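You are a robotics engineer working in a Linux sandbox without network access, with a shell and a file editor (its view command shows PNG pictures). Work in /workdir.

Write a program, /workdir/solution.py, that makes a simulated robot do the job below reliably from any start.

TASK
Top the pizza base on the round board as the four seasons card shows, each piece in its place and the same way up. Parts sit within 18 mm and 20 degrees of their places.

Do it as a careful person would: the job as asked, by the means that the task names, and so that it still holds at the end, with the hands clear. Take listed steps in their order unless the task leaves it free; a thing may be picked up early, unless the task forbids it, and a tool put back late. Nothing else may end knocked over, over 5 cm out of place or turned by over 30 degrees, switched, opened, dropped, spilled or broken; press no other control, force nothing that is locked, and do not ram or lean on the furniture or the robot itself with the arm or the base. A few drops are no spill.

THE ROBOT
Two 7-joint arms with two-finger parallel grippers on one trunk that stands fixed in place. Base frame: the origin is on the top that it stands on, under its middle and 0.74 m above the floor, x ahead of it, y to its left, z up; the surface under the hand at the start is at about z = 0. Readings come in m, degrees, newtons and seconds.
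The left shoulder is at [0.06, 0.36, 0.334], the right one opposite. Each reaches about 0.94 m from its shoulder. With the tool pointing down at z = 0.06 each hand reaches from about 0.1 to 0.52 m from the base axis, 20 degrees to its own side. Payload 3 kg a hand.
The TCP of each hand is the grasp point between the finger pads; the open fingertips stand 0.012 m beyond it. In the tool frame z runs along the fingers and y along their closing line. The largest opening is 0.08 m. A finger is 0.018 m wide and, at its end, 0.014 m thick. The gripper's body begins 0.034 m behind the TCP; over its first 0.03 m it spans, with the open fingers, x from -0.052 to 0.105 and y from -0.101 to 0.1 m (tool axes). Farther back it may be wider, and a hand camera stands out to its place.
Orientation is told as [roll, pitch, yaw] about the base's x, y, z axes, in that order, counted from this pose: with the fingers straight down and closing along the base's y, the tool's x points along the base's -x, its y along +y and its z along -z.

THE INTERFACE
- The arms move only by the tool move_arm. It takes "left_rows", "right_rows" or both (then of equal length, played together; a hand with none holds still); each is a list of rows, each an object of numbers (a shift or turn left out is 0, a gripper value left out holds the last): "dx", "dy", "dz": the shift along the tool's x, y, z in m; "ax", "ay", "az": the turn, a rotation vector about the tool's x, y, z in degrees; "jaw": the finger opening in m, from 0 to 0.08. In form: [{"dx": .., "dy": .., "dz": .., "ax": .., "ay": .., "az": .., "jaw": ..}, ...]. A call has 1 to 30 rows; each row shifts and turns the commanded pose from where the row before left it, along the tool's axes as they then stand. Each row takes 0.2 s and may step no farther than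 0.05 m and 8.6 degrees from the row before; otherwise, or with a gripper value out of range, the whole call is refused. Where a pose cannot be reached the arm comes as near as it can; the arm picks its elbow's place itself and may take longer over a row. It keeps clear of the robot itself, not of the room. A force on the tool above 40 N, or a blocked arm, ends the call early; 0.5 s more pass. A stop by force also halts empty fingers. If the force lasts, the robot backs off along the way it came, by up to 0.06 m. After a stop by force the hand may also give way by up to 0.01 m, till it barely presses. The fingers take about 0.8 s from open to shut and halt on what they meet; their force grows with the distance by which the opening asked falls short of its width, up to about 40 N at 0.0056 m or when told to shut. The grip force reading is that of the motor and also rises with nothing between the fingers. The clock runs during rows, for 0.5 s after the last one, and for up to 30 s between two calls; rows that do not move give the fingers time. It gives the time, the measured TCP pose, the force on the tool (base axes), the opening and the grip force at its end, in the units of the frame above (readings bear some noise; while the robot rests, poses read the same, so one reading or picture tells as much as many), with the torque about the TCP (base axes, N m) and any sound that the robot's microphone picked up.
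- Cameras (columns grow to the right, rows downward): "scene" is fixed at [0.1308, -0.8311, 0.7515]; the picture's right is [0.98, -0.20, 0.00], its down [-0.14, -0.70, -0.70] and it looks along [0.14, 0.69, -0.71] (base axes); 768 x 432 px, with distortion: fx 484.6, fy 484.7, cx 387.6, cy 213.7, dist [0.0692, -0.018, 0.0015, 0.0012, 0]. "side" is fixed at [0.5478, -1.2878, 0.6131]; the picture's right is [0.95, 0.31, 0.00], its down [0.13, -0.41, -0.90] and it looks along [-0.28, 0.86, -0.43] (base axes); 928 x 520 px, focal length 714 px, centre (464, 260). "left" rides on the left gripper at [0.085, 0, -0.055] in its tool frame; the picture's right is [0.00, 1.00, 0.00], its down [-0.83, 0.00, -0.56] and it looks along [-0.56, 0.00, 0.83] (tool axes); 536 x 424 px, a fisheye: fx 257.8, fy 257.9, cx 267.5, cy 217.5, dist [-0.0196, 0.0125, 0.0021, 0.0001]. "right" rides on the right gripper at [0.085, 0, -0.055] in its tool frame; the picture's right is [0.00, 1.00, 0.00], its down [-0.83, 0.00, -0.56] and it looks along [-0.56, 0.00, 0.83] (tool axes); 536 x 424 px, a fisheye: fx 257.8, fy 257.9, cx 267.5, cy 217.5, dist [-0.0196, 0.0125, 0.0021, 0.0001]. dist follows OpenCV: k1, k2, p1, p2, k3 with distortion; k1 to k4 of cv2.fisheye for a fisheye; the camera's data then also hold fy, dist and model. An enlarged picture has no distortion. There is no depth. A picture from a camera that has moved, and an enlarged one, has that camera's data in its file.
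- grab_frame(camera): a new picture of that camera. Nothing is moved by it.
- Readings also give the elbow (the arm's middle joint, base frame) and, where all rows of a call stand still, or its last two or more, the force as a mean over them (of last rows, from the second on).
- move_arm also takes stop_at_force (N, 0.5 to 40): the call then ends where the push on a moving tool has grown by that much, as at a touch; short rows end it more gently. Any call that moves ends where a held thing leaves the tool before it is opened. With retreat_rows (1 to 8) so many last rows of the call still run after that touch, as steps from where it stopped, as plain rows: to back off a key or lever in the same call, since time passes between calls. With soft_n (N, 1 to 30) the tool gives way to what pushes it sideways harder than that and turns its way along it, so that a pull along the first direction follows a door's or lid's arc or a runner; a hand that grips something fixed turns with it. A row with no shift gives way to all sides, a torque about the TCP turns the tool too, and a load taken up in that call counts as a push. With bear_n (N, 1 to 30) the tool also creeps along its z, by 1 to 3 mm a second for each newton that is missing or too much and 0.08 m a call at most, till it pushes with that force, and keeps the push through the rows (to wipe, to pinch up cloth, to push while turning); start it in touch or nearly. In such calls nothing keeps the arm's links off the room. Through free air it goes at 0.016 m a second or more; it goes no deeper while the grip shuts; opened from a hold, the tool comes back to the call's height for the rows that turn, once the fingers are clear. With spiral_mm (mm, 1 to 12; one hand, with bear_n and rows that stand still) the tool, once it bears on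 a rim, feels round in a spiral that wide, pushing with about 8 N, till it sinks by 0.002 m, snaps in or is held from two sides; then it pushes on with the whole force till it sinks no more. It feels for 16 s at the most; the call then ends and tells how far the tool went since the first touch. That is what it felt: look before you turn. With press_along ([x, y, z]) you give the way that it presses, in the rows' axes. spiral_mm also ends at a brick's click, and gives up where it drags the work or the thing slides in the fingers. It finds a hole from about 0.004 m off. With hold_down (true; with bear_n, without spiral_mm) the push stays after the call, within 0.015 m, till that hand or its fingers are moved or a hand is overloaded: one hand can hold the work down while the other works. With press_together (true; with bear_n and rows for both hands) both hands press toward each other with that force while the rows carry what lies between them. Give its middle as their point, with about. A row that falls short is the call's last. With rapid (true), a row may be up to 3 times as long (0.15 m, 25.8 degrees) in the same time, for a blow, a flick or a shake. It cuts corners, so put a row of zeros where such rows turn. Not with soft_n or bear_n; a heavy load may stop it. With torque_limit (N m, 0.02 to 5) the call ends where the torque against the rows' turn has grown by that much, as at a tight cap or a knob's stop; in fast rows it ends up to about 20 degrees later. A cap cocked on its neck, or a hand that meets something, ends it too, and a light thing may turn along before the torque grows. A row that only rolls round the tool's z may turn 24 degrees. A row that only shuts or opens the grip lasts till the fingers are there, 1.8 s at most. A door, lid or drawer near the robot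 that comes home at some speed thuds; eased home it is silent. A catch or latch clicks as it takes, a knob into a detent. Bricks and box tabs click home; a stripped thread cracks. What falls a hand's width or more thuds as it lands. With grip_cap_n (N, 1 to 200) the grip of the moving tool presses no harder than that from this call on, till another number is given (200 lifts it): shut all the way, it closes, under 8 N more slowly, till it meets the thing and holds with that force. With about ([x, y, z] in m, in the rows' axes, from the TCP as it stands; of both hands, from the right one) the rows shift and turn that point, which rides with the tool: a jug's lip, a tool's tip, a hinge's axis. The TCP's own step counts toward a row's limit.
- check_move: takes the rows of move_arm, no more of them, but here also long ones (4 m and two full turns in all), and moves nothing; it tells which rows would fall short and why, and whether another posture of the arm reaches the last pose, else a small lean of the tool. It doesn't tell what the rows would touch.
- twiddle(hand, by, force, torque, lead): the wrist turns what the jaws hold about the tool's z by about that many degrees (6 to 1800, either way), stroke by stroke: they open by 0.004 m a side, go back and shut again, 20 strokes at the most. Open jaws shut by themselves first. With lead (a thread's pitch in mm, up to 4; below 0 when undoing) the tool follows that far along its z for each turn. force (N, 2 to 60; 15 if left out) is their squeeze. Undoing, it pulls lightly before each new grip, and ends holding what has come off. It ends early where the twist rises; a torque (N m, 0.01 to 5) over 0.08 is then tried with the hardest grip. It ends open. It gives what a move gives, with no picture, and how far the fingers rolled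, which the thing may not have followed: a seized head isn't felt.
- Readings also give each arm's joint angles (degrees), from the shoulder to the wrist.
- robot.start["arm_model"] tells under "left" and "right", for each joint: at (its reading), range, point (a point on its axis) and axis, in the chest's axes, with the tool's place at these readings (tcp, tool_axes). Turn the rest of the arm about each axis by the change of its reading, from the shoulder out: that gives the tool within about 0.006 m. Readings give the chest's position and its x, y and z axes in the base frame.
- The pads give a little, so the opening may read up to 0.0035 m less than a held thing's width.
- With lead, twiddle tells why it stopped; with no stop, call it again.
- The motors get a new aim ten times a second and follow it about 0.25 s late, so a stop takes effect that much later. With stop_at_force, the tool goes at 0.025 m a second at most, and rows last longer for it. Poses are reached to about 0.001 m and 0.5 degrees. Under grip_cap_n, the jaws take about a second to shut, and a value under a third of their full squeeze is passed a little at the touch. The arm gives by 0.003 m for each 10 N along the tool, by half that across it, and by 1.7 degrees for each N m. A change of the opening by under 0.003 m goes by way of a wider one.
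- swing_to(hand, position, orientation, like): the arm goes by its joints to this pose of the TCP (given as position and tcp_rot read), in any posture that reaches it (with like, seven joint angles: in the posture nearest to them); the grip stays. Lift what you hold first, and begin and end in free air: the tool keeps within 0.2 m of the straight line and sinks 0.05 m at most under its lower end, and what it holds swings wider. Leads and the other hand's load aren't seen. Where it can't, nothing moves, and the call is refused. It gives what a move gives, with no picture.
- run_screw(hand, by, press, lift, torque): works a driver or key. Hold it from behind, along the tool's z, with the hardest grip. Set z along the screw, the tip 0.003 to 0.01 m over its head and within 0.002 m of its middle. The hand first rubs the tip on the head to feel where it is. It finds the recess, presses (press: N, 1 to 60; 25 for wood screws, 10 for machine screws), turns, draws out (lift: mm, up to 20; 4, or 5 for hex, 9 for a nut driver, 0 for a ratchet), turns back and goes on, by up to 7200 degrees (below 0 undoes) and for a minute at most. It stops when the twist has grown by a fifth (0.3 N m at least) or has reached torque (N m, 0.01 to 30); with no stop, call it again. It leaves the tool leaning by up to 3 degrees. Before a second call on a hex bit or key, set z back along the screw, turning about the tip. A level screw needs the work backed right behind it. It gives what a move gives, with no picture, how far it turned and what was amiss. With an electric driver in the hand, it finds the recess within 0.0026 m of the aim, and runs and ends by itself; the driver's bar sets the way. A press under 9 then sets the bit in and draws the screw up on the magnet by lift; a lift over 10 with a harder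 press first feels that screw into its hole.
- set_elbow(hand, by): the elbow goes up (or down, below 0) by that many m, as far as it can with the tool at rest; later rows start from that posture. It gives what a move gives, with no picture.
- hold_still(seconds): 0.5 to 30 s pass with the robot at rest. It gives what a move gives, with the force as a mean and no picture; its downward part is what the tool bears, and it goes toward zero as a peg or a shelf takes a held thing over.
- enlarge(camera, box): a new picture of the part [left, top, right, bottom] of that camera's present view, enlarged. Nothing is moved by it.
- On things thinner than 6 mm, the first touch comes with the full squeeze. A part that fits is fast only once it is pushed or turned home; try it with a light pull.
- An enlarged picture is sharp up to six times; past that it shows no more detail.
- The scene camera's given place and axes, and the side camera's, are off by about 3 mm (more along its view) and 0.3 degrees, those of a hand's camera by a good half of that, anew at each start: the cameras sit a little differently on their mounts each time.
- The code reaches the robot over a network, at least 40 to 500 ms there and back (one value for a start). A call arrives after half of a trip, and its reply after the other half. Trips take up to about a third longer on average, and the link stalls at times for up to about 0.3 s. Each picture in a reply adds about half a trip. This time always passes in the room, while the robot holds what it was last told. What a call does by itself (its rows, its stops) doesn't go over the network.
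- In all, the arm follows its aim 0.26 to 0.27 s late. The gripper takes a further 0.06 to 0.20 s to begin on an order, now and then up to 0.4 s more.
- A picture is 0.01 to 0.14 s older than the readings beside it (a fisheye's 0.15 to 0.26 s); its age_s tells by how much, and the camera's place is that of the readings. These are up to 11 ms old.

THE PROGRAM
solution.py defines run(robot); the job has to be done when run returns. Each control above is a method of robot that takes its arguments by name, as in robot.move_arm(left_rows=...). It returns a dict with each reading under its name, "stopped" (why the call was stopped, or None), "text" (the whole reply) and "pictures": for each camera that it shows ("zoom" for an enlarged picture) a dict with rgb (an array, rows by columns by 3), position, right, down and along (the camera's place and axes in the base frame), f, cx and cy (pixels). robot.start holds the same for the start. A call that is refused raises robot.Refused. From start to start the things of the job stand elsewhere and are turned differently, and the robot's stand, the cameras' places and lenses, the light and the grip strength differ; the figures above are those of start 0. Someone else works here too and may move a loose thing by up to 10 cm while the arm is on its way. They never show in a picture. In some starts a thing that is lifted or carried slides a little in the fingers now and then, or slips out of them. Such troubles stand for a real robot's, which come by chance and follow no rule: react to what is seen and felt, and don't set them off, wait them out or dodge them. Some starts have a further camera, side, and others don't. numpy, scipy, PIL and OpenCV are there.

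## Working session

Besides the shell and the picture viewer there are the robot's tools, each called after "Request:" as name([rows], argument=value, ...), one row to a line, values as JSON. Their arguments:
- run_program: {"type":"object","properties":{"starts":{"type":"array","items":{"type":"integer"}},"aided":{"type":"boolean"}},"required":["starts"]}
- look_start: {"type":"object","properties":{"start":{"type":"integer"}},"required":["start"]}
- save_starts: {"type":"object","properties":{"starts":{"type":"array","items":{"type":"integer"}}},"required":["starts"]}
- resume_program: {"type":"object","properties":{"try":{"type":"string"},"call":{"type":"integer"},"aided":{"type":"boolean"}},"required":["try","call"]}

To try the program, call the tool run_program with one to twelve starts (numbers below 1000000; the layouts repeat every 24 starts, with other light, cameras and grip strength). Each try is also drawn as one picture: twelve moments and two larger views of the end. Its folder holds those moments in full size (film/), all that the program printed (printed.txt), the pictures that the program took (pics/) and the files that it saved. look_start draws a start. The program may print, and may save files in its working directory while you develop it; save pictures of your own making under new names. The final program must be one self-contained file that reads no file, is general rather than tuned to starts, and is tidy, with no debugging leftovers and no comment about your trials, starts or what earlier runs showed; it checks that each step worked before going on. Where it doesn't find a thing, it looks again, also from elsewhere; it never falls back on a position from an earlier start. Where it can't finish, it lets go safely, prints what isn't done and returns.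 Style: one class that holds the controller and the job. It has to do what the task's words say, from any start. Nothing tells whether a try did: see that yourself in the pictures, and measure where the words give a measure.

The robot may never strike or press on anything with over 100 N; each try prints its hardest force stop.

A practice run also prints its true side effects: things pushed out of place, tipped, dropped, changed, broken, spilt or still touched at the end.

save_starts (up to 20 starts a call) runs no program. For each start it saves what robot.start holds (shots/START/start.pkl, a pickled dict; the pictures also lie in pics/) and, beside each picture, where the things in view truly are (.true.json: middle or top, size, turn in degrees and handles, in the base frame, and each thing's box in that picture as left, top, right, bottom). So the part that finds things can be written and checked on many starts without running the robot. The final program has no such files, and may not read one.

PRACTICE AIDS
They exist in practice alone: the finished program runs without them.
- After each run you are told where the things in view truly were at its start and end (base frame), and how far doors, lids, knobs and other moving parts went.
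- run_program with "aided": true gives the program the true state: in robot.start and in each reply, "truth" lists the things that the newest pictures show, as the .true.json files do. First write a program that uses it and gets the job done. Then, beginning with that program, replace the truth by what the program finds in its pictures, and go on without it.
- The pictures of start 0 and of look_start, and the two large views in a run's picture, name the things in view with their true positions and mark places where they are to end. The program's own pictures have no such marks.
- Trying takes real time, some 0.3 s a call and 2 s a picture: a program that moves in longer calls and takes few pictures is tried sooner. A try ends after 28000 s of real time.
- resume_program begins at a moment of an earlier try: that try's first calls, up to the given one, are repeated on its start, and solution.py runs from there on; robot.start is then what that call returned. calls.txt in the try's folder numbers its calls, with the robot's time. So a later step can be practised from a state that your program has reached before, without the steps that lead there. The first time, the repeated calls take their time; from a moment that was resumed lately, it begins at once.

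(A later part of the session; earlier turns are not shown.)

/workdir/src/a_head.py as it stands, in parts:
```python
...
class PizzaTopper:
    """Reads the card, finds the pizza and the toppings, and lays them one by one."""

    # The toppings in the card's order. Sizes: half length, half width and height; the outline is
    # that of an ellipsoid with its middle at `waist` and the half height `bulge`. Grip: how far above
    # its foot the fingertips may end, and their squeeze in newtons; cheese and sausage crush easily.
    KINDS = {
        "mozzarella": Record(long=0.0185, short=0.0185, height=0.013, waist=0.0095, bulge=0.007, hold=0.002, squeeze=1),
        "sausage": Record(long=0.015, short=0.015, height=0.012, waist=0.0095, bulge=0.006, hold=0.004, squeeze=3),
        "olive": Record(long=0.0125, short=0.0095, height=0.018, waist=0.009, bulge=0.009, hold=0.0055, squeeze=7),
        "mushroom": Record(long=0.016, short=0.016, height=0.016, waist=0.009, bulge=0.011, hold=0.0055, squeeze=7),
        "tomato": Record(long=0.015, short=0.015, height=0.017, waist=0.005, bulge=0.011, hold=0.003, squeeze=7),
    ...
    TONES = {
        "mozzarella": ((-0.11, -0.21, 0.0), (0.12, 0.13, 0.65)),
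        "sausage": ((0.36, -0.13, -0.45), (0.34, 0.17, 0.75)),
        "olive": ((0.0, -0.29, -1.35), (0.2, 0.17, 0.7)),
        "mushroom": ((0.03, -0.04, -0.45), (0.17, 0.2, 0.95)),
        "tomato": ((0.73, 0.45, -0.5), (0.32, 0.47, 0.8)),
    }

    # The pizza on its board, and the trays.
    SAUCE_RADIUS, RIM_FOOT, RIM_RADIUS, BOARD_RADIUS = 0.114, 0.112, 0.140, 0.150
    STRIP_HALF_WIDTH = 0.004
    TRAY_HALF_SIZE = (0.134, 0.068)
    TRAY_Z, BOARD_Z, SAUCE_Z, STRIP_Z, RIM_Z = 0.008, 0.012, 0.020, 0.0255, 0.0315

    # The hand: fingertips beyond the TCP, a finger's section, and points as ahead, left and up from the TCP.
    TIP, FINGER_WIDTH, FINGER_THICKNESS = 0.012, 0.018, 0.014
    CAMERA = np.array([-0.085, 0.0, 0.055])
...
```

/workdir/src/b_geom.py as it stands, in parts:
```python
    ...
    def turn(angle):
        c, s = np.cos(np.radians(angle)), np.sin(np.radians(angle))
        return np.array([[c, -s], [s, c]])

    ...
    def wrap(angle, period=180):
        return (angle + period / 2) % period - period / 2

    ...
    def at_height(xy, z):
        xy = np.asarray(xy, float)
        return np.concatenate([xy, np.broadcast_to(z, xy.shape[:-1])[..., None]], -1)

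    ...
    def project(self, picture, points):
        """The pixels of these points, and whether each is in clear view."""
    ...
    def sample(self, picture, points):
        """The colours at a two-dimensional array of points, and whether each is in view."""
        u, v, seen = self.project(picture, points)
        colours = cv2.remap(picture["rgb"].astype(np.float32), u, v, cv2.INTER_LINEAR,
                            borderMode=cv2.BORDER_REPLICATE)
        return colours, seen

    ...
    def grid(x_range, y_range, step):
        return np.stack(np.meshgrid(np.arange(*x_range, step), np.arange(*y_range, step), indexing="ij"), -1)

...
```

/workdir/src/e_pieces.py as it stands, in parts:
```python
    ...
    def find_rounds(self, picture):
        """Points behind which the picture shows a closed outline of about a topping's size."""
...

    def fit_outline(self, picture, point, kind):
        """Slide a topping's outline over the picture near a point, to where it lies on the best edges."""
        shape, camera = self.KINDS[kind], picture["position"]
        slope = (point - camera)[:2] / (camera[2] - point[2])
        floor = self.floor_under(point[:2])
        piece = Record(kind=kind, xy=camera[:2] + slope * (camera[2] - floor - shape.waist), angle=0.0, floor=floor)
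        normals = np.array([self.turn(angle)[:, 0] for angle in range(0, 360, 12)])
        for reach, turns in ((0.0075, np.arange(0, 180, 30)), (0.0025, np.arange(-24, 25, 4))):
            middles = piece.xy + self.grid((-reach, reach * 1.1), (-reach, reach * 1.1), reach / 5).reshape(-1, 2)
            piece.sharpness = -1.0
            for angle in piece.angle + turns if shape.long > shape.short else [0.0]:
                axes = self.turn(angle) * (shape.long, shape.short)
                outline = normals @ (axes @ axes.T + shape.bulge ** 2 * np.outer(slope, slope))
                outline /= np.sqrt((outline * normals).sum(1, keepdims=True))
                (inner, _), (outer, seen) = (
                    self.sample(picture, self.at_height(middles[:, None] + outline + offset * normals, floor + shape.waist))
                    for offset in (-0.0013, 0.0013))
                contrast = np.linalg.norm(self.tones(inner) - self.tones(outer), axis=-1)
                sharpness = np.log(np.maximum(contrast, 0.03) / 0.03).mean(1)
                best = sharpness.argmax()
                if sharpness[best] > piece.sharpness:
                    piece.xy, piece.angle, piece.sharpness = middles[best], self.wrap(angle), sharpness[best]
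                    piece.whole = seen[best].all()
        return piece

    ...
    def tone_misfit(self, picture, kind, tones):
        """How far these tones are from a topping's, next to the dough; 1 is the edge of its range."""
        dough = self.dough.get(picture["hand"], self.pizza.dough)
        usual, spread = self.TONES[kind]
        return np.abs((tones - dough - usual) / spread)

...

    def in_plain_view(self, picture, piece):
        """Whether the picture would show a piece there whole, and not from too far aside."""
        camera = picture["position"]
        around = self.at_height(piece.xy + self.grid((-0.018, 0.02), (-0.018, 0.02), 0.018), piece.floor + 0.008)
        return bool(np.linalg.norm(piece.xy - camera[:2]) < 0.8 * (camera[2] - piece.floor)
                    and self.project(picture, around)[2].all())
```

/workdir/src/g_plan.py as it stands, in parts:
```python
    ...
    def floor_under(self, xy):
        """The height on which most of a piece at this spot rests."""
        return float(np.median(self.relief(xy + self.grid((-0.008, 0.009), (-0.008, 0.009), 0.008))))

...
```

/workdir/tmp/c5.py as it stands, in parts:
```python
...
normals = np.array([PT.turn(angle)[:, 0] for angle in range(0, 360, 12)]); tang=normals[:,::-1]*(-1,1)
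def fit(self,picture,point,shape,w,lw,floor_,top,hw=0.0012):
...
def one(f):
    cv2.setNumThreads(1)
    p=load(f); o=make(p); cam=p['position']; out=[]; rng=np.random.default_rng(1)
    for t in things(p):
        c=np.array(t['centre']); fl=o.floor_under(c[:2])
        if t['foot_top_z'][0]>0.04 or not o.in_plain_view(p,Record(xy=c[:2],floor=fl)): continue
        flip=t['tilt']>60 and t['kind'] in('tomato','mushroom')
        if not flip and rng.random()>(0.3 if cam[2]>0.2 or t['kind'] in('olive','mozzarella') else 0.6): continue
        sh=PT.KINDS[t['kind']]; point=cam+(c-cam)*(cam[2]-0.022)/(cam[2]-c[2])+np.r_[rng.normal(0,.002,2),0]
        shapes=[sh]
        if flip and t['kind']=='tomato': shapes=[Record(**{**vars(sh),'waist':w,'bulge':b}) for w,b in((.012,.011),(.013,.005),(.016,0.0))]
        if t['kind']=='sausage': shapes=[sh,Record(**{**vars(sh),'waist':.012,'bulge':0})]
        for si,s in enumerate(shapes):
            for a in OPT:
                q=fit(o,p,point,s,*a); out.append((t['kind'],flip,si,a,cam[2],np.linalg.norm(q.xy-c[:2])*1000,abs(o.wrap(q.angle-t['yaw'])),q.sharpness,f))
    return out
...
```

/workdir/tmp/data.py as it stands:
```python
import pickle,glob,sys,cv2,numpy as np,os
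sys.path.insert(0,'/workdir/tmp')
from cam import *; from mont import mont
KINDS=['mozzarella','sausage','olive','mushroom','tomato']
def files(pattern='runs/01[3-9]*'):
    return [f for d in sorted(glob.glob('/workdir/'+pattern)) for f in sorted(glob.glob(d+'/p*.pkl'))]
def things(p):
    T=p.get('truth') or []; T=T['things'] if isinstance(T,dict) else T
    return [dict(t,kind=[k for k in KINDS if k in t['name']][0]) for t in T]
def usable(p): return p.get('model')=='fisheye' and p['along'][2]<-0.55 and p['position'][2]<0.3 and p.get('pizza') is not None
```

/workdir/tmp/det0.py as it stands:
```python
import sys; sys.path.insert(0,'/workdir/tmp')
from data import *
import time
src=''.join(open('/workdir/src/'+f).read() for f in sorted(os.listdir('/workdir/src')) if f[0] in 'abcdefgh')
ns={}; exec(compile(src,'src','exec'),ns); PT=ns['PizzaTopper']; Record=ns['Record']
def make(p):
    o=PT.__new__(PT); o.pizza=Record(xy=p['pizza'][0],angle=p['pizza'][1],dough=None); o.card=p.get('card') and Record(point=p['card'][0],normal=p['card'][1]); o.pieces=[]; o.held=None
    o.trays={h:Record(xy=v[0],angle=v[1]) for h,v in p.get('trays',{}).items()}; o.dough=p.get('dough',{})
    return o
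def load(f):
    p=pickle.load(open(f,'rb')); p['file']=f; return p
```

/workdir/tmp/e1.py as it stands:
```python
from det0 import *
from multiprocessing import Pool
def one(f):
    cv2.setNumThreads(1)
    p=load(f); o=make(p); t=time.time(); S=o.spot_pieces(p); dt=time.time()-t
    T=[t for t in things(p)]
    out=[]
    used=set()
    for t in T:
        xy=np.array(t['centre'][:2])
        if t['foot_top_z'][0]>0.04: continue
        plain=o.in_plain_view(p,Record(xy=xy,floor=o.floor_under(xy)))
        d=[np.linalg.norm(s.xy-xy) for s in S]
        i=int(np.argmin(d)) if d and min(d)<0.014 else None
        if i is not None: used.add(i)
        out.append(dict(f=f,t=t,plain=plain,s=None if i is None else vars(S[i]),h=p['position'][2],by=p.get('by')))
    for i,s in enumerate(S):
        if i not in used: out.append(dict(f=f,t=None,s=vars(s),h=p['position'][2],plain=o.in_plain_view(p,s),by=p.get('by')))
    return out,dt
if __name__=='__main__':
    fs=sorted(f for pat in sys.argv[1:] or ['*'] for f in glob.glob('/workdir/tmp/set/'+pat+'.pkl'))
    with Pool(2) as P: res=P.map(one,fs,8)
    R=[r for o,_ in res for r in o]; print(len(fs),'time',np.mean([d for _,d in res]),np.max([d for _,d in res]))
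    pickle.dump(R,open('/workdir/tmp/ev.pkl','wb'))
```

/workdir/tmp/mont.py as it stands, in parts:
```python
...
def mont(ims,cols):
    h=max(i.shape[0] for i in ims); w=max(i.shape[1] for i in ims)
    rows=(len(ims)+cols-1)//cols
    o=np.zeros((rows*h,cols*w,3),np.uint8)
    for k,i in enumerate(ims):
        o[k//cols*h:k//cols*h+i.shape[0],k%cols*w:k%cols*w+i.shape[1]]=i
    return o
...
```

```bash
cd /workdir/tmp && cat > c6.py <<'EOF'
from det0 import *
from multiprocessing import Pool
from c5 import fit,normals,tang
K=PT.KINDS
def sh(k,**kw): return Record(**{**vars(K[k]),**kw})
LOOKS={'mozzarella':sh('mozzarella'),'sausage':sh('sausage',waist=.012,bulge=0.0),'olive':sh('olive'),'mushroom':sh('mushroom'),'tomato':sh('tomato'),'tomato!':sh('tomato',waist=.016,bulge=0.0)}
patch = PT.grid((-0.018, 0.0181), (-0.018, 0.0181), 0.0006); radius=np.linalg.norm(patch,axis=-1)
dot, ring = radius < 0.003, (radius > 0.006) & (radius < 0.009); KER=np.float32(dot / dot.sum() - ring / ring.sum())[14:-14, 14:-14]
def peaks(im,mask):
    fine = cv2.GaussianBlur(im, (0, 0), 1.2) - cv2.GaussianBlur(im, (0, 0), 3.5)
    return np.sort(np.r_[fine[(fine == cv2.dilate(fine, np.ones((3, 3), np.uint8))) & mask],np.zeros(10)])[::-1][:10]
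def feats(o,p,q,s,name):
    cam=p['position']; slope=(q.xy-cam[:2])/(cam[2]-q.floor-s.waist)
    axes=o.turn(q.angle)*(s.long,s.short)
    outline=normals@(axes@axes.T+s.bulge**2*np.outer(slope,slope)); outline/=np.sqrt((outline*normals).sum(1,keepdims=True))
    if not o.project(p,o.at_height(q.xy+outline+.0012*normals,q.floor+s.waist))[2].all(): return None
    offs=np.arange(-0.002,0.0021,0.001)
    def T(v): return o.tones(o.sample(p,o.at_height(q.xy+outline+offs[:,None,None]*normals+v,q.floor+s.waist))[0])
    x=dict(across=np.float16(np.linalg.norm(T(.0012*normals)-T(-.0012*normals),axis=-1)),along=np.float16(np.linalg.norm(T(.0012*tang)-T(-.0012*tang),axis=-1)))
    tones=o.tones(o.sample(p,o.at_height(q.xy+patch,q.floor+max(s.waist,0.009)))[0])
    face=np.median(tones[radius<0.75*s.short],0); green=tones[...,2]-tones[...,0]/2
    coarse=cv2.filter2D(tones[...,2],-1,KER)
    x.update(tones=face-p['dough'][p['hand']],green=peaks(green,radius<0.0115),yellow=peaks(tones[...,1].copy(),radius<0.010),blue=peaks(green-tones[...,1],radius<0.0115),
      boss=coarse[radius<0.008].max(),hole=-coarse[radius<0.005].min(),hole3=-coarse[radius<0.003].min(),blot=np.percentile(np.linalg.norm((tones - face)[radius < 0.85 * s.short, :2], axis=-1), 90))
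    rr=np.arange(0,0.0201,0.001); x['polar']=np.float16(o.tones(o.sample(p,o.at_height(q.xy+rr[:,None,None]*normals,q.floor+max(s.waist,0.012)))[0])-p['dough'][p['hand']])
    return x
def one(f):
    cv2.setNumThreads(1)
    p=load(f); o=make(p); cam=p['position']; out=[]; T=things(p)
    small=o.at_height(o.grid((-0.006,0.0061),(-0.006,0.0061),0.002),0.0)
    for point in o.find_rounds(p):
        if (o.card and (point-o.card.point)@o.card.normal<0.01) or np.linalg.norm((point-cam)[:2])>1.1*(cam[2]-point[2]): continue
        tones=np.median(o.tones(o.sample(p,point+small)[0]),axis=(0,1))
        for name,s in LOOKS.items():
            k=name.strip('!'); pre=o.tone_misfit(p,k,tones).max()
            if pre<(2.6 if name=='tomato!' else 2.0):
                q=fit(o,p,point,s,1,1,.02,9)
                if q.sharpness<1.2: continue
                x=feats(o,p,q,s,name)
                if not x: continue
                x['pre']=tones-p['dough'][p['hand']]
                d=[np.linalg.norm(q.xy-t['centre'][:2]) for t in T]; i=int(np.argmin(d))
                out.append(dict(f=f,kind=k,look=name,q=vars(q),pre=pre,d=d[i],t=T[i],h=cam[2],x=x,slope=np.linalg.norm(q.xy-cam[:2])/(cam[2]-q.floor)))
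    return out
if __name__=='__main__':
    fs=sorted(f for pat in sys.argv[1:] or ['*'] for f in glob.glob('/workdir/tmp/set/'+pat+'.pkl'))
    with Pool(2) as P: res=P.map(one,fs,8)
    R=[r for o in res for r in o]; print(len(fs),len(R))
    pickle.dump(R,open('/workdir/tmp/c6.pkl','wb'))
EOF
time python3 c6.py
```

```text
891 37731
real	8m43.131s
user	17m3.829s
sys	0m7.582s
```

```bash
cd /workdir/tmp && cat > c7.py <<'EOF'
from det0 import *
np.set_printoptions(precision=2,suppress=True,linewidth=220)
R=pickle.load(open('c6.pkl','rb'))
R=[r for r in R if r['t']['foot_top_z'][0]<0.04 or r['d']>0.02]
def tl(t): return t['kind']+'!'*(t['tilt']>=60 and t['kind'] in('tomato','mushroom'))
for r in R:
    x=r['x']; a,b=x['across'].astype(float),x['along'].astype(float)
    x['sharp']=r['q']['sharpness']
    x['closed']=np.log(np.clip((a-2*b)[1:4].max(0),.005,.1)/.005).mean()/np.log(20)
    x['closed0']=np.log(np.clip((a-1*b)[2],.005,.1)/.005).mean()/np.log(20)
    x['g5']=x['green'][5]; x['y4']=x['yellow'][4]; x['b5']=x['blue'][5]; x['b8']=x['blue'][8]
    x['dr'],x['dy'],x['dl']=x['tones']; x['yb']=x['yellow'][:5].mean()-x['blue'][:5].mean()
    P=x['polar'].astype(float)[...,2]; x['gills']=np.percentile(P[12:15].max(0)-P[6:10].min(0),25)
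def best(L):
    D={}
    for r in L:
        k=(r['f'],tuple(r['t']['centre']),r['look'])
        if k not in D or r['q']['sharpness']>D[k]['q']['sharpness']: D[k]=r
    return list(D.values())
def crops(L,out,cols=12):
    ims=[]
    for r in L:
        p=load(r['f']); o=make(p); q=r['q']
        c,_=o.sample(p,o.at_height(q['xy']+o.grid((.04,-.04),(.04,-.04),-.0008),q['floor']+.012))
        im=np.ascontiguousarray(c[...,::-1].astype(np.uint8))
        cv2.putText(im,'%s %s'%(r['kind'][:3],r.get('txt','')),(1,10),0,.35,(0,255,0),1); cv2.putText(im,os.path.basename(r['f'])[1:-4],(1,97),0,.33,(0,255,255),1); ims.append(im)
    cv2.imwrite(out,mont(ims,cols))
def trues(look): return best([r for r in R if r['look']==(look if look!='mushroom!' else 'mushroom') and r['d']<0.009 and tl(r['t'])==look])
NAMES=['mozzarella','sausage','olive','mushroom','mushroom!','tomato','tomato!']
if __name__=='__main__':
    TT={k:trues(k) for k in NAMES}; print({k:len(v) for k,v in TT.items()})
    for n in ['sharp','closed','closed0','dr','dy','dl','g5','y4','b5','b8','yb','boss','gills','hole','hole3','blot']:
        print(n.ljust(7),' '.join(('%s[%s]'%(k[:3]+'!'*('!' in k),' '.join('%.2f'%v for v in np.percentile([r['x'][n] for r in TT[k]],[0,2,98,100])))).replace('0.','.') for k in NAMES))
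EOF
python3 c7.py
```

```text
{'mozzarella': 1154, 'sausage': 600, 'olive': 569, 'mushroom': 601, 'mushroom!': 123, 'tomato': 569, 'tomato!': 117}
sharp   moz[1.25 1.82 3.88 4.10] sau[1.63 2.40 3.62 3.71] oli[2.56 2.94 4.03 4.09] mus[2.04 2.13 3.75 3.88] mus![1.70 2.02 3.61 3.73] tom[2.44 2.67 3.83 3.93] tom![2.28 2.36 3.74 3.84]
closed  moz[.54 .91 1.00 1.00] sau[.51 .86 1.00 1.00] oli[.87 .93 1.00 1.00] mus[.77 .91 1.00 1.00] mus![.67 .82 1.00 1.00] tom[.85 .96 1.00 1.00] tom![.71 .86 1.00 1.00]
closed0 moz[.61 .91 1.00 1.00] sau[.68 .90 1.00 1.00] oli[.94 .99 1.00 1.00] mus[.85 .92 1.00 1.00] mus![.71 .88 1.00 1.00] tom[.86 1.00 1.00 1.00] tom![.71 .86 1.00 1.00]
dr      moz[-.23 -.16 -.06 .04] sau[-.02 .17 .54 .61] oli[-.08 -.05 .12 .16] mus[-.03 -.01 .14 .19] mus![-.13 -.06 .13 .18] tom[.64 .69 .97 1.05] tom![-.04 .01 .91 .94]
dy      moz[-.34 -.28 -.13 -.07] sau[-.26 -.23 -.04 -.01] oli[-.44 -.37 -.22 -.17] mus[-.21 -.17 .01 .10] mus![-.17 -.11 .10 .14] tom[.09 .16 .56 .64] tom![-.27 -.25 .70 .77]
dl      moz[-.70 -.32 .30 .46] sau[-.99 -.83 -.06 .10] oli[-1.98 -1.76 -1.11 -1.03] mus[-1.14 -.98 -.09 .04] mus![-.93 -.79 .14 .32] tom[-1.17 -.99 -.23 -.09] tom![-1.03 -.87 .10 .19]
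g5      moz[.00 .00 .01 .05] sau[.00 .06 .33 .36] oli[.00 .00 .27 .29] mus[.00 .00 .27 .30] mus![.00 .00 .03 .04] tom[.00 .00 .07 .10] tom![.01 .04 .35 .37]
y4      moz[.00 .00 .01 .01] sau[.00 .00 .04 .05] oli[.00 .00 .05 .07] mus[.00 .00 .04 .04] mus![.00 .00 .01 .01] tom[.00 .00 .11 .15] tom![.00 .01 .20 .25]
b5      moz[.00 .00 .01 .06] sau[.00 .08 .38 .40] oli[.00 .00 .27 .30] mus[.00 .06 .30 .33] mus![.00 .00 .04 .05] tom[.00 .00 .10 .20] tom![.02 .03 .50 .55]
b8      moz[.00 .00 .01 .01] sau[.00 .00 .34 .36] oli[.00 .00 .24 .27] mus[.00 .00 .28 .30] mus![.00 .00 .03 .03] tom[.00 .00 .04 .05] tom![.00 .00 .31 .35]
yb      moz[-.07 -.03 -.00 .00] sau[-.43 -.39 -.12 -.03] oli[-.47 -.38 -.10 -.04] mus[-.30 -.29 -.12 -.11] mus![-.06 -.05 -.01 -.00] tom[-.45 -.42 -.05 .00] tom![-.54 -.49 -.03 -.01]
boss    moz[-.02 .02 .12 .25] sau[.11 .14 .51 .70] oli[.02 .25 1.02 1.10] mus[.43 .54 .81 .88] mus![.08 .10 .28 .32] tom[.09 .14 .41 .46] tom![.09 .11 .31 .35]
gills   moz[-.14 -.04 .05 .12] sau[-.83 -.28 .09 .13] oli[-.05 .11 1.33 1.46] mus[-.32 -.06 .72 .82] mus![-.31 -.20 -.01 .02] tom[-.27 -.17 .04 .11] tom![-.42 -.27 .08 .10]
hole    moz[-.03 -.01 .05 .11] sau[-.03 .01 .14 .17] oli[.09 .16 .70 .77] mus[-.13 -.06 .55 .63] mus![-.05 -.04 .08 .11] tom[-.09 -.08 .10 .17] tom![-.07 -.02 .17 .21]
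hole3   moz[-.05 -.03 .03 .08] sau[-.14 -.02 .08 .14] oli[-.25 -.17 .40 .51] mus[-.50 -.46 .50 .63] mus![-.08 -.06 .05 .09] tom[-.21 -.18 .08 .17] tom![-.13 -.09 .11 .12]
blot    moz[.01 .01 .07 .14] sau[.09 .10 .32 .47] oli[.05 .07 .35 .54] mus[.12 .13 .22 .25] mus![.03 .03 .14 .16] tom[.22 .25 .55 .62] tom![.16 .21 .72 1.09]
```

```bash
cd /workdir/tmp && cat > c8.py <<'EOF'
from c7 import *
for r in R:
    x=r['x']; P=x['polar'].astype(float); G=P[...,2]-P[...,0]/2
    H=np.abs(G-(np.roll(G,1,1)+np.roll(G,-1,1))/2); x['outer']=np.median(H[10:13]); x['inner']=np.abs(G[3:8]-(np.roll(G[3:8],2,1)+np.roll(G[3:8],-2,1))/2).mean()
    x['ratio']=x['outer']/(x['inner']+.003); x['yg']=x['yellow'][:5].mean()/(x['green'][:5].mean()+.01)
    r['txt']='%.2f %.2f'%(x['ratio'],x['yg'])
if __name__=='__main__':
  S=trues('sausage'); T=trues('tomato!'); U=trues('tomato')
  for n in('outer','inner','ratio','yg'):
    for name,L in(('saus',S),('tom!',T),('tom',U)): print(n,name,np.percentile([r['x'][n] for r in L],[0,1,3,10,50,90,97,99,100]).round(3))
  crops(sorted(T,key=lambda r:r['x']['dy'])[:36]+sorted(S,key=lambda r:r['x']['ratio'])[:12]+sorted(S,key=lambda r:-r['x']['yg'])[:12]+sorted(U,key=lambda r:-r['x']['g5'])[:12]+sorted(T,key=lambda r:r['x']['g5'])[:12],'a.png')
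EOF
python3 c8.py
```

```text
outer saus [0.01 0.03 0.04 0.05 0.09 0.14 0.16 0.18 0.2 ]
outer tom! [0.   0.01 0.01 0.01 0.01 0.02 0.03 0.04 0.04]
outer tom [0.01 0.01 0.01 0.01 0.01 0.02 0.02 0.03 0.03]
inner saus [0.02 0.04 0.05 0.07 0.12 0.18 0.21 0.22 0.24]
inner tom! [0.01 0.03 0.04 0.07 0.13 0.2  0.23 0.24 0.27]
inner tom [0.02 0.04 0.05 0.06 0.09 0.12 0.14 0.15 0.15]
ratio saus [0.36 0.46 0.5  0.58 0.77 0.98 1.08 1.11 1.29]
ratio tom! [0.03 0.03 0.04 0.04 0.07 0.28 0.34 0.42 0.52]
ratio tom [0.07 0.09 0.09 0.1  0.15 0.27 0.44 0.52 1.08]
yg saus [0.02 0.03 0.04 0.05 0.09 0.13 0.15 0.18 0.27]
yg tom! [0.16 0.18 0.19 0.2  0.3  0.61 0.73 0.79 0.91]
yg tom [0.19 0.23 0.24 0.29 0.44 0.63 0.91 1.21 1.31]
```

View /workdir/tmp/a.png

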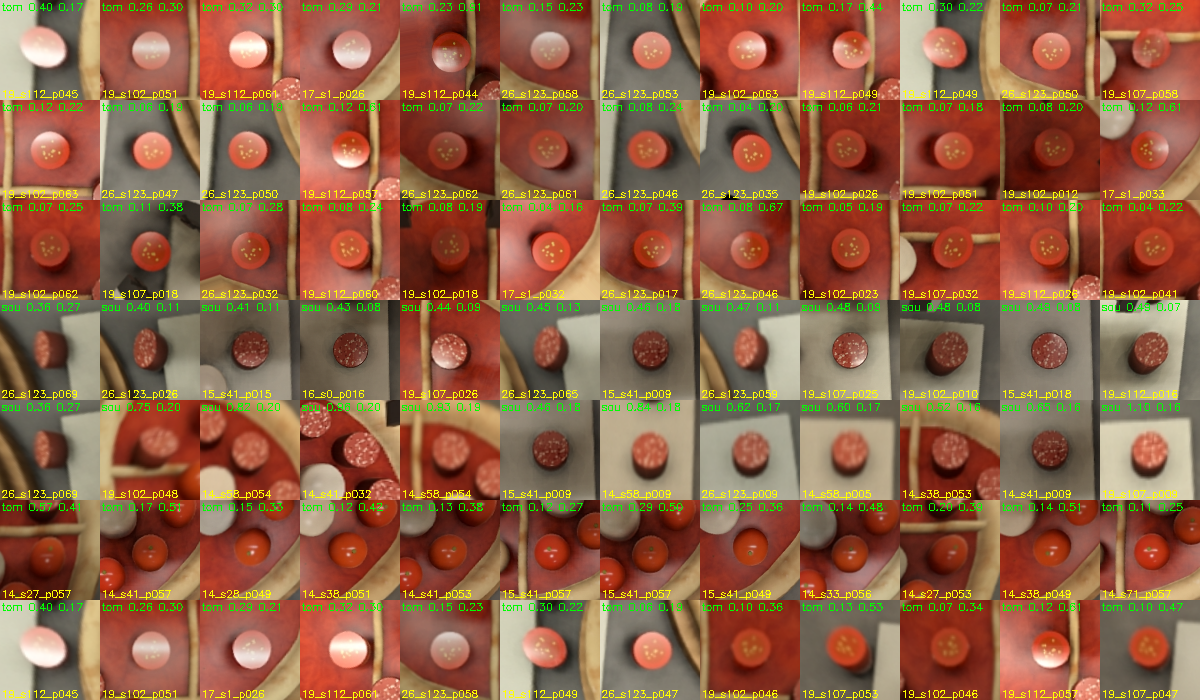

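```bash
cd /workdir/tmp && cat > c9.py <<'EOF'
from det0 import *
seen={}
for d in sorted(glob.glob('/workdir/runs/0[12]*')):
    odd={}
    for f in sorted(glob.glob(d+'/p*.pkl')):
        p=load(f)
        for t in things(p):
            if t['foot_top_z'][0]<0.035 and 20<t['tilt']: odd.setdefault((t['name'][:12],round(t['centre'][0],2),round(t['centre'][1],2),int(round(t['tilt'],-1))),os.path.basename(f)[1:4])
    if os.path.exists(d+'/printed.txt'):
        pr=open(d+'/printed.txt').read(); print(os.path.basename(d),'slips',pr.count('slipped'),[(k,v) for k,v in odd.items()])
EOF
python3 c9.py | grep -v "slips 0 \[\]"
```

```text
Traceback (most recent call last):
  File "/workdir/tmp/c9.py", line 6, in <module>
    p=load(f)
  File "/workdir/tmp/det0.py", line 11, in load
    p=pickle.load(open(f,'rb')); p['file']=f; return p
                                 ~^^^^^^^^
TypeError: 'tuple' object does not support item assignment
```

```bash
cd /workdir/tmp && sed -i 's#runs/0\[12\]\*#runs/0*#; s#^for d in sorted(glob.glob(\(.*\))):#for d in [d for d in sorted(glob.glob(\1)) if os.path.basename(d)>="013"]:#; s#p\*.pkl#p[0-9]*.pkl#' c9.py && python3 c9.py
```

```text
013_start0 slips 0 []
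014_start26 slips 0 []
014_start27 slips 0 []
014_start28 slips 0 []
014_start33 slips 0 [(('mushroom cap', 0.39, 0.0, 40), '043')]
014_start38 slips 0 []
014_start41 slips 0 []
014_start58 slips 0 []
014_start71 slips 0 []
015_start28 slips 0 []
015_start41 slips 0 []
016_start0 slips 0 [(('tomato half', 0.29, -0.25, 180), '010'), (('mushroom cap', 0.29, -0.12, 180), '015'), (('sausage slic', 0.42, -0.25, 180), '020')]
017_start1 slips 0 [(('mozzarella s', 0.32, -0.15, 180), '010'), (('mozzarella s', 0.32, -0.14, 180), '015'), (('black olive', 0.32, 0.06, 40), '015'), (('tomato half', 0.3, -0.24, 180), '020'), (('mushroom cap', 0.29, -0.11, 180), '025'), (('black olive', 0.42, -0.11, 40), '045')]
018_start102 slips 0 []
018_start107 slips 1 []
019_start102 slips 0 [(('tomato half', 0.39, -0.22, 180), '011'), (('mushroom cap', 0.45, -0.4, 180), '014'), (('tomato half', 0.4, -0.15, 180), '017'), (('mushroom cap', 0.3, -0.14, 180), '020'), (('mushroom cap', 0.27, -0.19, 30), '044')]
019_start107 slips 0 [(('tomato half', 0.34, -0.23, 160), '011'), (('mushroom cap', 0.41, -0.37, 150), '014'), (('tomato half', 0.44, 0.15, 180), '017'), (('mushroom cap', 0.41, -0.11, 180), '020')]
019_start112 slips 0 [(('tomato half', 0.36, -0.01, 160), '011'), (('mushroom cap', 0.39, -0.15, 180), '014'), (('tomato half', 0.3, -0.17, 180), '017'), (('mushroom cap', 0.38, -0.35, 180), '020'), (('mozzarella s', 0.38, 0.15, 20), '029'), (('black olive', 0.41, -0.01, 40), '034'), (('mushroom cap', 0.35, -0.24, 20), '043')]
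020_start112 slips 0 []
020_start71 slips 0 []
021_start112 slips 0 []
022_start112 slips 0 []
022_start41 slips 0 []
022_start71 slips 0 []
023_start112 slips 0 []
023_start71 slips 0 []
024_start112 slips 0 []
024_start41 slips 0 []
024_start71 slips 0 []
025_start102 slips 0 []
025_start112 slips 0 []
025_start41 slips 0 []
025_start71 slips 0 []
026_start123 slips 0 [(('tomato half', 0.29, -0.02, 180), '011'), (('mushroom cap', 0.43, -0.23, 180), '014'), (('tomato half', 0.28, -0.15, 180), '017'), (('mushroom cap', 0.37, -0.38, 180), '020'), (('sausage slic', 0.43, -0.35, 30), '023'), (('black olive', 0.43, -0.01, 40), '035')]
027_start112 slips 0 []
027_start71 slips 0 []
```

```bash
cd /workdir/tmp && cat > c10.py <<'EOF'
from c8 import *
TONES={'mozzarella':((-.11,-.21,0),(.13,.14,.7)),'sausage':((.34,-.13,-.45),(.34,.16,.7)),'olive':((.03,-.3,-1.45),(.17,.17,.65)),'mushroom':((.05,-.05,-.45),(.17,.2,.9)),'mushroom!':((.05,-.02,-.35),(.17,.19,.8)),'tomato':((.83,.37,-.6),(.3,.35,.75)),'tomato!':((.55,.28,-.4),(.52,.58,.8))}
def marks(n,x):
    plain=x['g5']<.06 and x['boss']<.37 and x['hole']<.17 and x['blot']<.2
    return {'mozzarella':plain,'mushroom!':plain,'sausage':x['g5']>.03 and x['ratio']>.4 and x['hole']<.25,'olive':True,'mushroom':x['boss']>.4 and x['blot']>.08 and x['blot']<.3 and x['hole']<.75,
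      'tomato':x['g5']<.11 and x['hole']<.22,'tomato!':x['g5']>.035 and x['ratio']<.45 and x['hole']<.25 and x['blot']>.13}[n]
def mis(n,x): return np.abs((x['tones']-TONES[n][0])/TONES[n][1])
def ok(n,x): return marks(n,x) and mis(n,x).max()<1.05
if __name__=='__main__':
  L=[]
  for n in NAMES:
    T=trues(n); good=[r for r in T if ok(n,r['x'])]
    C=[r for r in R if r['look']==(n if n!='mushroom!' else 'mushroom') and ok(n,r['x'])]
    N=[r for r in C if r['d']>0.02]; X=[r for r in C if r['d']<=0.02 and tl(r['t'])!=n]
    print(n,len(T),len(good),len(N),len(X))
    for m in('sharp','closed','closed0'):
        th=np.percentile([r['x'][m] for r in good],[0,.3,1,3]); print('   ',m.ljust(8),th,[sum(int(r['x'][m]>=v) for r in N) for v in th],[sum(int(r['x'][m]>=v) for r in X) for v in th])
    for r in N+X: r['txt']='!'*('!' in n)+'%.2f %.1f'%(r['x']['closed'],r['x']['sharp'])
    L+=[dict(r) for r in (sorted(N,key=lambda r:-r['x']['closed'])+T)[:7]+(sorted(X,key=lambda r:-r['x']['closed'])+T)[:5]]
  crops(L,'a.png')
EOF
python3 c10.py
```

```text
mozzarella 1154 1153 98 13
    sharp    [1.25 1.5  1.74 1.91] [58, 0, 0, 0] [13, 13, 10, 8]
    closed   [0.54 0.72 0.85 0.93] [7, 0, 0, 0] [12, 11, 6, 3]
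    closed0  [0.61 0.71 0.87 0.94] [19, 1, 0, 0] [12, 12, 5, 2]
sausage 600 592 195 95
    sharp    [1.63 2.13 2.27 2.47] [0, 0, 0, 0] [75, 74, 72, 70]
    closed   [0.51 0.73 0.82 0.88] [8, 0, 0, 0] [78, 74, 74, 74]
    closed0  [0.68 0.81 0.88 0.92] [6, 0, 0, 0] [76, 74, 74, 74]
olive 569 569 449 0
    sharp    [2.56 2.72 2.82 2.97] [0, 0, 0, 0] [0, 0, 0, 0]
    closed   [0.87 0.89 0.91 0.95] [0, 0, 0, 0] [0, 0, 0, 0]
    closed0  [0.94 0.96 0.97 0.99] [0, 0, 0, 0] [0, 0, 0, 0]
mushroom 601 601 21 157
    sharp    [2.04 2.07 2.1  2.16] [0, 0, 0, 0] [7, 7, 7, 7]
    closed   [0.77 0.82 0.87 0.93] [2, 2, 2, 0] [9, 7, 7, 7]
    closed0  [0.85 0.88 0.9  0.93] [2, 0, 0, 0] [7, 7, 7, 7]
mushroom! 123 122 83 605
    sharp    [1.7  1.82 2.02 2.06] [0, 0, 0, 0] [424, 382, 218, 201]
    closed   [0.67 0.71 0.78 0.83] [0, 0, 0, 0] [352, 281, 149, 72]
    closed0  [0.71 0.75 0.83 0.9 ] [1, 1, 0, 0] [248, 175, 54, 15]
tomato 569 569 877 49
    sharp    [2.44 2.5  2.6  2.76] [0, 0, 0, 0] [11, 11, 8, 6]
    closed   [0.85 0.88 0.93 0.98] [0, 0, 0, 0] [10, 10, 9, 6]
    closed0  [0.86 0.96 0.99 1.  ] [0, 0, 0, 0] [12, 11, 8, 7]
tomato! 117 113 39 317
    sharp    [2.28 2.31 2.36 2.37] [0, 0, 0, 0] [201, 197, 190, 189]
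    closed   [0.71 0.76 0.86 0.87] [0, 0, 0, 0] [217, 213, 200, 194]
    closed0  [0.74 0.78 0.85 0.93] [0, 0, 0, 0] [225, 217, 205, 176]
```

View /workdir/tmp/a.png

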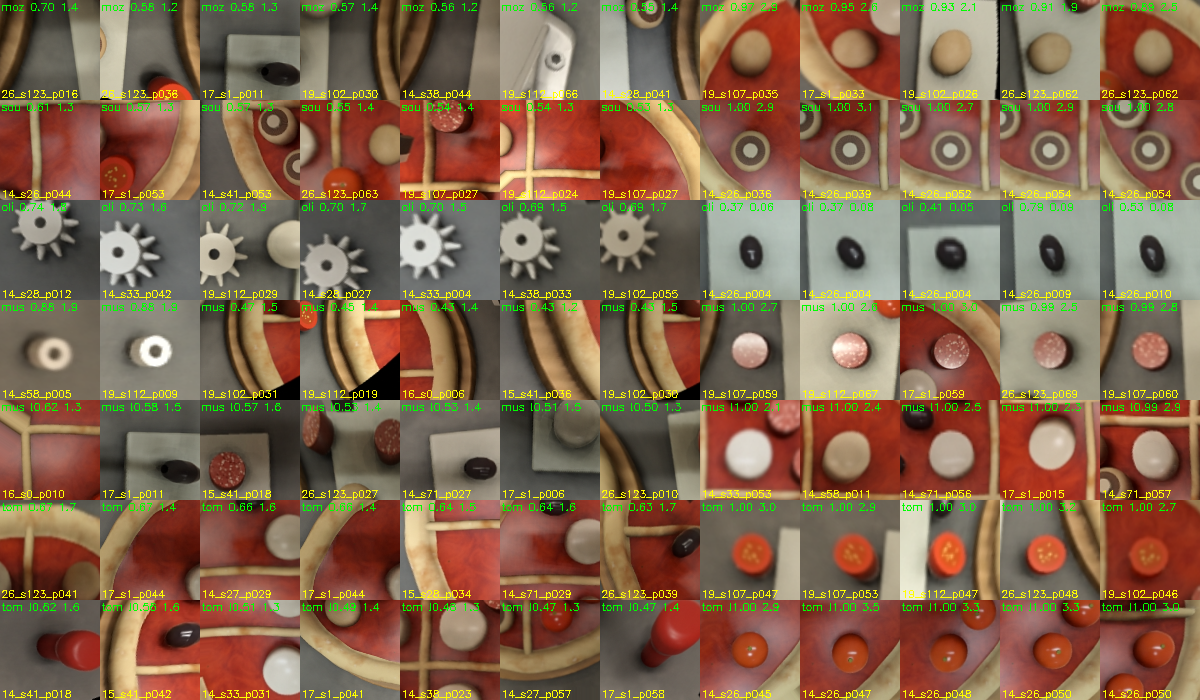

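```bash
cd /workdir/tmp && cat > c11.py <<'EOF'
from c8 import *
import itertools,collections
TONES={'mozzarella':((-.11,-.21,0),(.14,.15,.75)),'sausage':((.36,-.13,-.45),(.34,.17,.7)),'olive':((.03,-.3,-1.45),(.2,.2,.7)),'mushroom':((.06,-.07,-.5),(.18,.2,.85)),'mushroom!':((.05,-.01,-.35),(.18,.19,.8)),'tomato':((.83,.37,-.6),(.3,.35,.75)),'tomato!':((.6,.28,-.4),(.55,.6,.8))}
TH={'mozzarella':1.5,'sausage':1.9,'olive':2.4,'mushroom':2.0,'mushroom!':1.8,'tomato':2.2,'tomato!':2.1}
def marks(n,x):
    plain=x['g5']<.06 and x['boss']<.37 and x['hole']<.18 and x['blot']<.2
    return {'mozzarella':plain,'mushroom!':plain,'sausage':x['g5']>.03 and x['ratio']>.4 and x['hole']<.25,'olive':True,'mushroom':x['boss']>.37 and x['blot']<.3,
      'tomato':x['g5']<.1 and x['hole']<.25,'tomato!':x['g5']>.08 and x['ratio']<.4 and x['hole']<.25}[n]
G=[list(g) for _,g in itertools.groupby(R,key=lambda r:r['f'])]
for al in (0.25,0.5,1.0):
    C=collections.Counter(); bad=[]
    for g in G:
        F=[]
        for r in g:
            for n in [r['look']]+['mushroom!']*(r['look']=='mushroom'):
                m=(r['x']['tones']-TONES[n][0])/TONES[n][1]
                if r['x']['sharp']>TH[n] and abs(m).max()<1 and marks(n,r['x']): F.append((r['x']['sharp']-al*m@m,n,r))
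        K=[]
        for s,n,r in sorted(F,key=lambda f:-f[0]):
            if all(np.linalg.norm(r['q']['xy']-k['q']['xy'])>0.017 for k in K):
                K.append(r); t=tl(r['t']) if r['d']<0.014 else '-'
                C[t,n]+=1
                if t!=n: bad.append(dict(r,txt='!'*('!' in n)+'%.1f %.2f'%(r['x']['sharp'],r['x']['g5'])))
    print(al,{k:v for k,v in C.items() if k[0]!=k[1]},[C[n,n] for n in NAMES])
    if al==0.5: crops(bad[:36],'a.png')
EOF
python3 c11.py
```

```text
0.25 {('-', 'mushroom'): 8, ('-', 'sausage'): 2, ('sausage', 'tomato!'): 1, ('tomato!', 'mozzarella'): 3, ('sausage', 'mushroom'): 1, ('tomato!', 'tomato'): 2, ('mozzarella', 'mushroom!'): 1} [1148, 596, 569, 601, 122, 569, 109]
0.5 {('-', 'mushroom'): 8, ('-', 'sausage'): 2, ('tomato!', 'mozzarella'): 3, ('sausage', 'mushroom'): 1, ('tomato!', 'tomato'): 2} [1149, 597, 569, 601, 122, 569, 109]
1.0 {('-', 'mushroom'): 8, ('mozzarella', 'mushroom!'): 1, ('-', 'sausage'): 2, ('tomato!', 'mozzarella'): 3, ('sausage', 'mushroom'): 2, ('tomato!', 'tomato'): 2} [1148, 596, 569, 601, 122, 569, 109]
```

View /workdir/tmp/a.png

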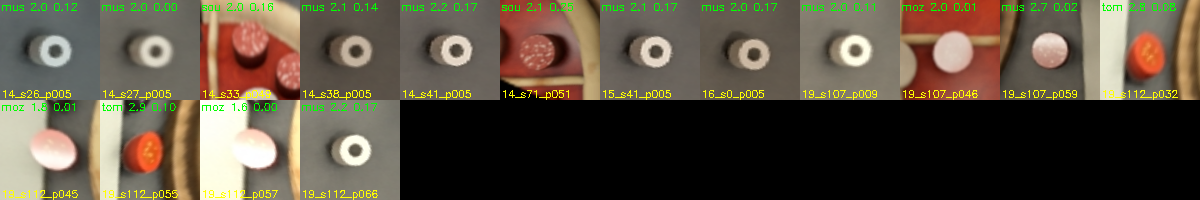

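```bash
cd /workdir/tmp && cat >> c11.py <<'EOF'
print([(round(float(r['x']['boss']),2),round(float(r['x']['hole']),2)) for r in bad if r['look']=='mushroom'])
print(np.percentile([r['x']['hole']/r['x']['boss'] for r in trues('mushroom')],[50,98,99.5,100]))
EOF
python3 c11.py | tail -2
cd /workdir && python3 - <<'EOF'
s=open('src/a_head.py').read()
a=s.index("    # The toppings in the card's order."); b=s.index("    # The pizza on its board, and the trays.")
s=s[:a]+'''    # The toppings in the card's order: half length, half width and height; how far above its foot
    # the fingertips may end, and their squeeze in newtons. Cheese and sausage crush easily.
    KINDS = {
        "mozzarella": Record(long=0.0185, short=0.0185, height=0.013, hold=0.002, squeeze=1),
        "sausage": Record(long=0.015, short=0.015, height=0.012, hold=0.004, squeeze=3),
        "olive": Record(long=0.0125, short=0.0095, height=0.018, hold=0.0055, squeeze=7),
        "mushroom": Record(long=0.016, short=0.016, height=0.016, hold=0.0055, squeeze=7),
        "tomato": Record(long=0.015, short=0.015, height=0.017, hold=0.003, squeeze=7),
    }

    # How they look from above, by kind and by whether they lie upside down. The outline is that of an
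    # ellipsoid with its middle at the height `waist` and the half height `bulge`, and has at least
    # the sharpness `edge`. Redness, yellowness and lightness, less the dough's, are `tones` +- `spread`.
    LOOKS = {
        ("mozzarella", False): Record(waist=0.0095, bulge=0.007, edge=1.5,
                                      tones=(-0.11, -0.21, 0.0), spread=(0.14, 0.15, 0.75)),
        ("sausage", False): Record(waist=0.012, bulge=0.0, edge=2.0,
                                   tones=(0.36, -0.13, -0.45), spread=(0.34, 0.17, 0.7)),
        ("olive", False): Record(waist=0.009, bulge=0.009, edge=2.4,
                                 tones=(0.03, -0.3, -1.45), spread=(0.2, 0.2, 0.7)),
        ("mushroom", False): Record(waist=0.009, bulge=0.011, edge=1.9,
                                    tones=(0.06, -0.07, -0.5), spread=(0.18, 0.2, 0.85)),
        ("mushroom", True): Record(waist=0.009, bulge=0.011, edge=1.8,
                                   tones=(0.05, -0.01, -0.35), spread=(0.18, 0.19, 0.8)),
        ("tomato", False): Record(waist=0.005, bulge=0.011, edge=2.2,
                                  tones=(0.83, 0.37, -0.6), spread=(0.3, 0.35, 0.75)),
        ("tomato", True): Record(waist=0.016, bulge=0.0, edge=2.1,
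                                 tones=(0.6, 0.28, -0.4), spread=(0.55, 0.6, 0.8)),
    }

'''+s[b:]
open('src/a_head.py','w').write(s)
s=open('src/e_pieces.py').read()
a=s.index("    def fit_outline"); b=s.index("    def in_plain_view")
s=s[:a]+'''    def fit_outline(self, picture, point, kind, look):
        """Slide a topping's outline over the picture near a point, to where the tones change
        most across it and least along it."""
        shape, camera = self.KINDS[kind], picture["position"]
        slope = (point - camera)[:2] / (camera[2] - point[2])
        floor = self.floor_under(point[:2])
        fit = Record(xy=camera[:2] + slope * (camera[2] - floor - look.waist), angle=0.0, floor=floor)
        normals, tangents = np.moveaxis([self.turn(angle) for angle in range(0, 360, 12)], -1, 0)
        probes = 0.0012 * np.array([normals, -normals, tangents, -tangents])
        for reach, turns in ((0.0075, np.arange(0, 180, 30)), (0.0025, np.arange(-24, 25, 4))):
            middles = fit.xy + self.grid((-reach, reach * 1.1), (-reach, reach * 1.1), reach / 5).reshape(-1, 2)
            fit.sharpness = -1.0
            for angle in fit.angle + turns if shape.long > shape.short else [0.0]:
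                axes = self.turn(angle) * (shape.long, shape.short)
                outline = normals @ (axes @ axes.T + look.bulge ** 2 * np.outer(slope, slope))
                outline /= np.sqrt((outline * normals).sum(1, keepdims=True))
                points = middles[:, None] + (outline + probes).reshape(-1, 2)
                colours, seen = self.sample(picture, self.at_height(points, floor + look.waist))
                outer, inner, ahead, behind = np.split(self.tones(colours), 4, axis=1)
                edge = np.linalg.norm(outer - inner, axis=-1) - np.linalg.norm(ahead - behind, axis=-1)
                sharpness = np.log(np.maximum(edge, 0.02) / 0.02).mean(1)
                best = sharpness.argmax()
                if sharpness[best] > fit.sharpness:
                    fit.xy, fit.angle, fit.sharpness = middles[best], self.wrap(angle), sharpness[best]
                    fit.whole = seen[best].all()
        return fit

    def read_face(self, picture, middle, size):
        """What a round top shows: its tones and how blotchy they are; how strongly specks, a light
        boss or a dark hole stand out; and how rough it is near its rim, next to near its middle."""
        def tones_at(points):
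            tones = self.tones(self.sample(picture, middle + self.at_height(points, 0.0))[0])
            return tones, tones[..., 2] - tones[..., 0] / 2

        patch = self.grid((-0.018, 0.0181), (-0.018, 0.0181), 0.0006)
        radius = np.linalg.norm(patch, axis=-1)
        tones, green = tones_at(patch)
        face = Record(tones=np.median(tones[radius < 0.75 * size], axis=0))
        face.blotches = np.percentile(np.linalg.norm((tones - face.tones)[radius < 0.85 * size, :2], axis=-1), 90)
        fine = cv2.GaussianBlur(green, (0, 0), 1.2) - cv2.GaussianBlur(green, (0, 0), 3.5)
        peaks = fine[(fine == cv2.dilate(fine, np.ones((3, 3), np.uint8))) & (radius < 0.0115)]
        face.specks = np.sort(np.r_[peaks, np.zeros(6)])[-6]
        dot, ring = radius < 0.003, (radius > 0.006) & (radius < 0.009)
        coarse = cv2.filter2D(tones[..., 2], -1, np.float32(dot / dot.sum() - ring / ring.sum()))
        face.boss, face.hole = coarse[radius < 0.008].max(), -coarse[radius < 0.005].min()

        def roughness(radii, step):
            green = tones_at(np.array([np.outer(radii, self.turn(angle)[0]) for angle in range(0, 360, 12)]))[1]
            return np.abs(green - (np.roll(green, step, 0) + np.roll(green, -step, 0)) / 2)

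        face.rough_rim = (np.median(roughness((0.010, 0.011, 0.012), 1))
                          / (roughness(np.arange(3, 8) / 1000, 2).mean() + 0.003))
        return face

    @staticmethod
    def bears_marks(face, kind, flipped):
        """Sausage has fat up to its rim, a cut tomato seeds in its middle, and a mushroom's underside
        a light stalk. Cheese and a mushroom's top are plain, and no topping has a hole."""
        if kind == "olive":
            return True
        if kind == "mushroom" and not flipped:
            return face.boss > max(0.37, face.hole) and face.blotches < 0.3
        if kind == "sausage":
            return face.specks > 0.03 and face.rough_rim > 0.4 and face.hole < 0.25
        if kind == "tomato":
            return (face.specks > 0.08 and face.rough_rim < 0.4 if flipped else face.specks < 0.09) and face.hole < 0.25
        return face.specks < 0.06 and face.boss < 0.37 and face.hole < 0.18 and face.blotches < 0.2

    def identify(self, picture, point, kind, flipped):
        """The piece of this kind that lies this way up near a point, or None."""
        look, dough = self.LOOKS[kind, flipped], self.dough.get(picture["hand"], self.pizza.dough)
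        around = self.at_height(point[:2] + self.grid((-0.006, 0.0061), (-0.006, 0.0061), 0.002), point[2])
        tones = np.median(self.tones(self.sample(picture, around)[0]), axis=(0, 1))
        if np.abs((tones - dough - look.tones) / look.spread).max() > 1.7:
            return None
        fit = self.fit_outline(picture, point, kind, look)
        if not fit.whole or fit.sharpness < look.edge:
            return None
        face = self.read_face(picture, np.r_[fit.xy, fit.floor + max(look.waist, 0.009)], self.KINDS[kind].short)
        misfit = (face.tones - dough - look.tones) / look.spread
        if np.abs(misfit).max() > 1 or not self.bears_marks(face, kind, flipped):
            return None
        return Record(kind=kind, xy=fit.xy, floor=fit.floor, angle=fit.angle, flipped=float(flipped),
                      merit=fit.sharpness - misfit @ misfit / 2, missed=0, tries=0)

    def spot_pieces(self, picture):
        """The toppings that a picture shows. Of two readings of the same thing the better one counts."""
        camera, found, pieces = picture["position"], [], []
        for point in self.find_rounds(picture):
            behind_card = self.card and (point - self.card.point) @ self.card.normal < 0.01
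            if not behind_card and np.linalg.norm((point - camera)[:2]) < 1.1 * (camera[2] - point[2]):
                found += [self.identify(picture, point, *look) for look in self.LOOKS]
        for piece in sorted(filter(None, found), key=lambda piece: -piece.merit):
            if all(np.linalg.norm(piece.xy - other.xy) > 0.02 for other in pieces):
                pieces.append(piece)
        return pieces

'''+s[b:]
open('src/e_pieces.py','w').write(s)
EOF
cd tmp && time python3 e1.py && python3 e2.py
```

```text
[(0.52, 0.8), (0.46, 0.61), (0.04, 0.05), (0.56, 0.78), (0.57, 0.72), (0.57, 0.78), (0.56, 0.89), (0.49, 0.7), (0.5, 0.04), (0.55, 0.91), (0.56, 0.01)]
[0.57 0.77 0.85 0.94]
891 time 0.7994361670330318 2.273679494857788
mozzarella 0 plain 942 miss 6 found 1137 wrong 0 flip 0 false 1 err [2.  3.9 4.7 8.2]
mozzarella 1 plain 10 miss 0 found 12 wrong 0 flip 0 false 0 err [2.3 3.4 3.5 3.5]
sausage 0 plain 470 miss 4 found 596 wrong 1 flip 0 false 1 err [ 2.1  4.7  9.3 11.4]
sausage 1 plain 1 miss 0 found 1 wrong 0 flip 0 false 0 err [0.5 0.5 0.5 0.5]
olive 0 plain 418 miss 0 found 569 wrong 0 flip 0 false 0 err [2.  3.9 4.6 5.7]
mushroom 0 plain 423 miss 0 found 600 wrong 0 flip 0 false 0 err [2.1 4.3 5.4 6.9]
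mushroom 1 plain 84 miss 1 found 122 wrong 0 flip 0 false 0 err [2.3 5.3 6.5 7. ]
tomato 0 plain 438 miss 1 found 569 wrong 0 flip 0 false 0 err [2.  4.  4.5 4.9]
tomato 1 plain 87 miss 5 found 113 wrong 3 flip 1 false 0 err [1.8 3.4 6.2 6.2]
angle [ 2.   6.   8.  11.6 22. ]
real	5m58.837s
user	11m42.260s
sys	0m7.049s
```

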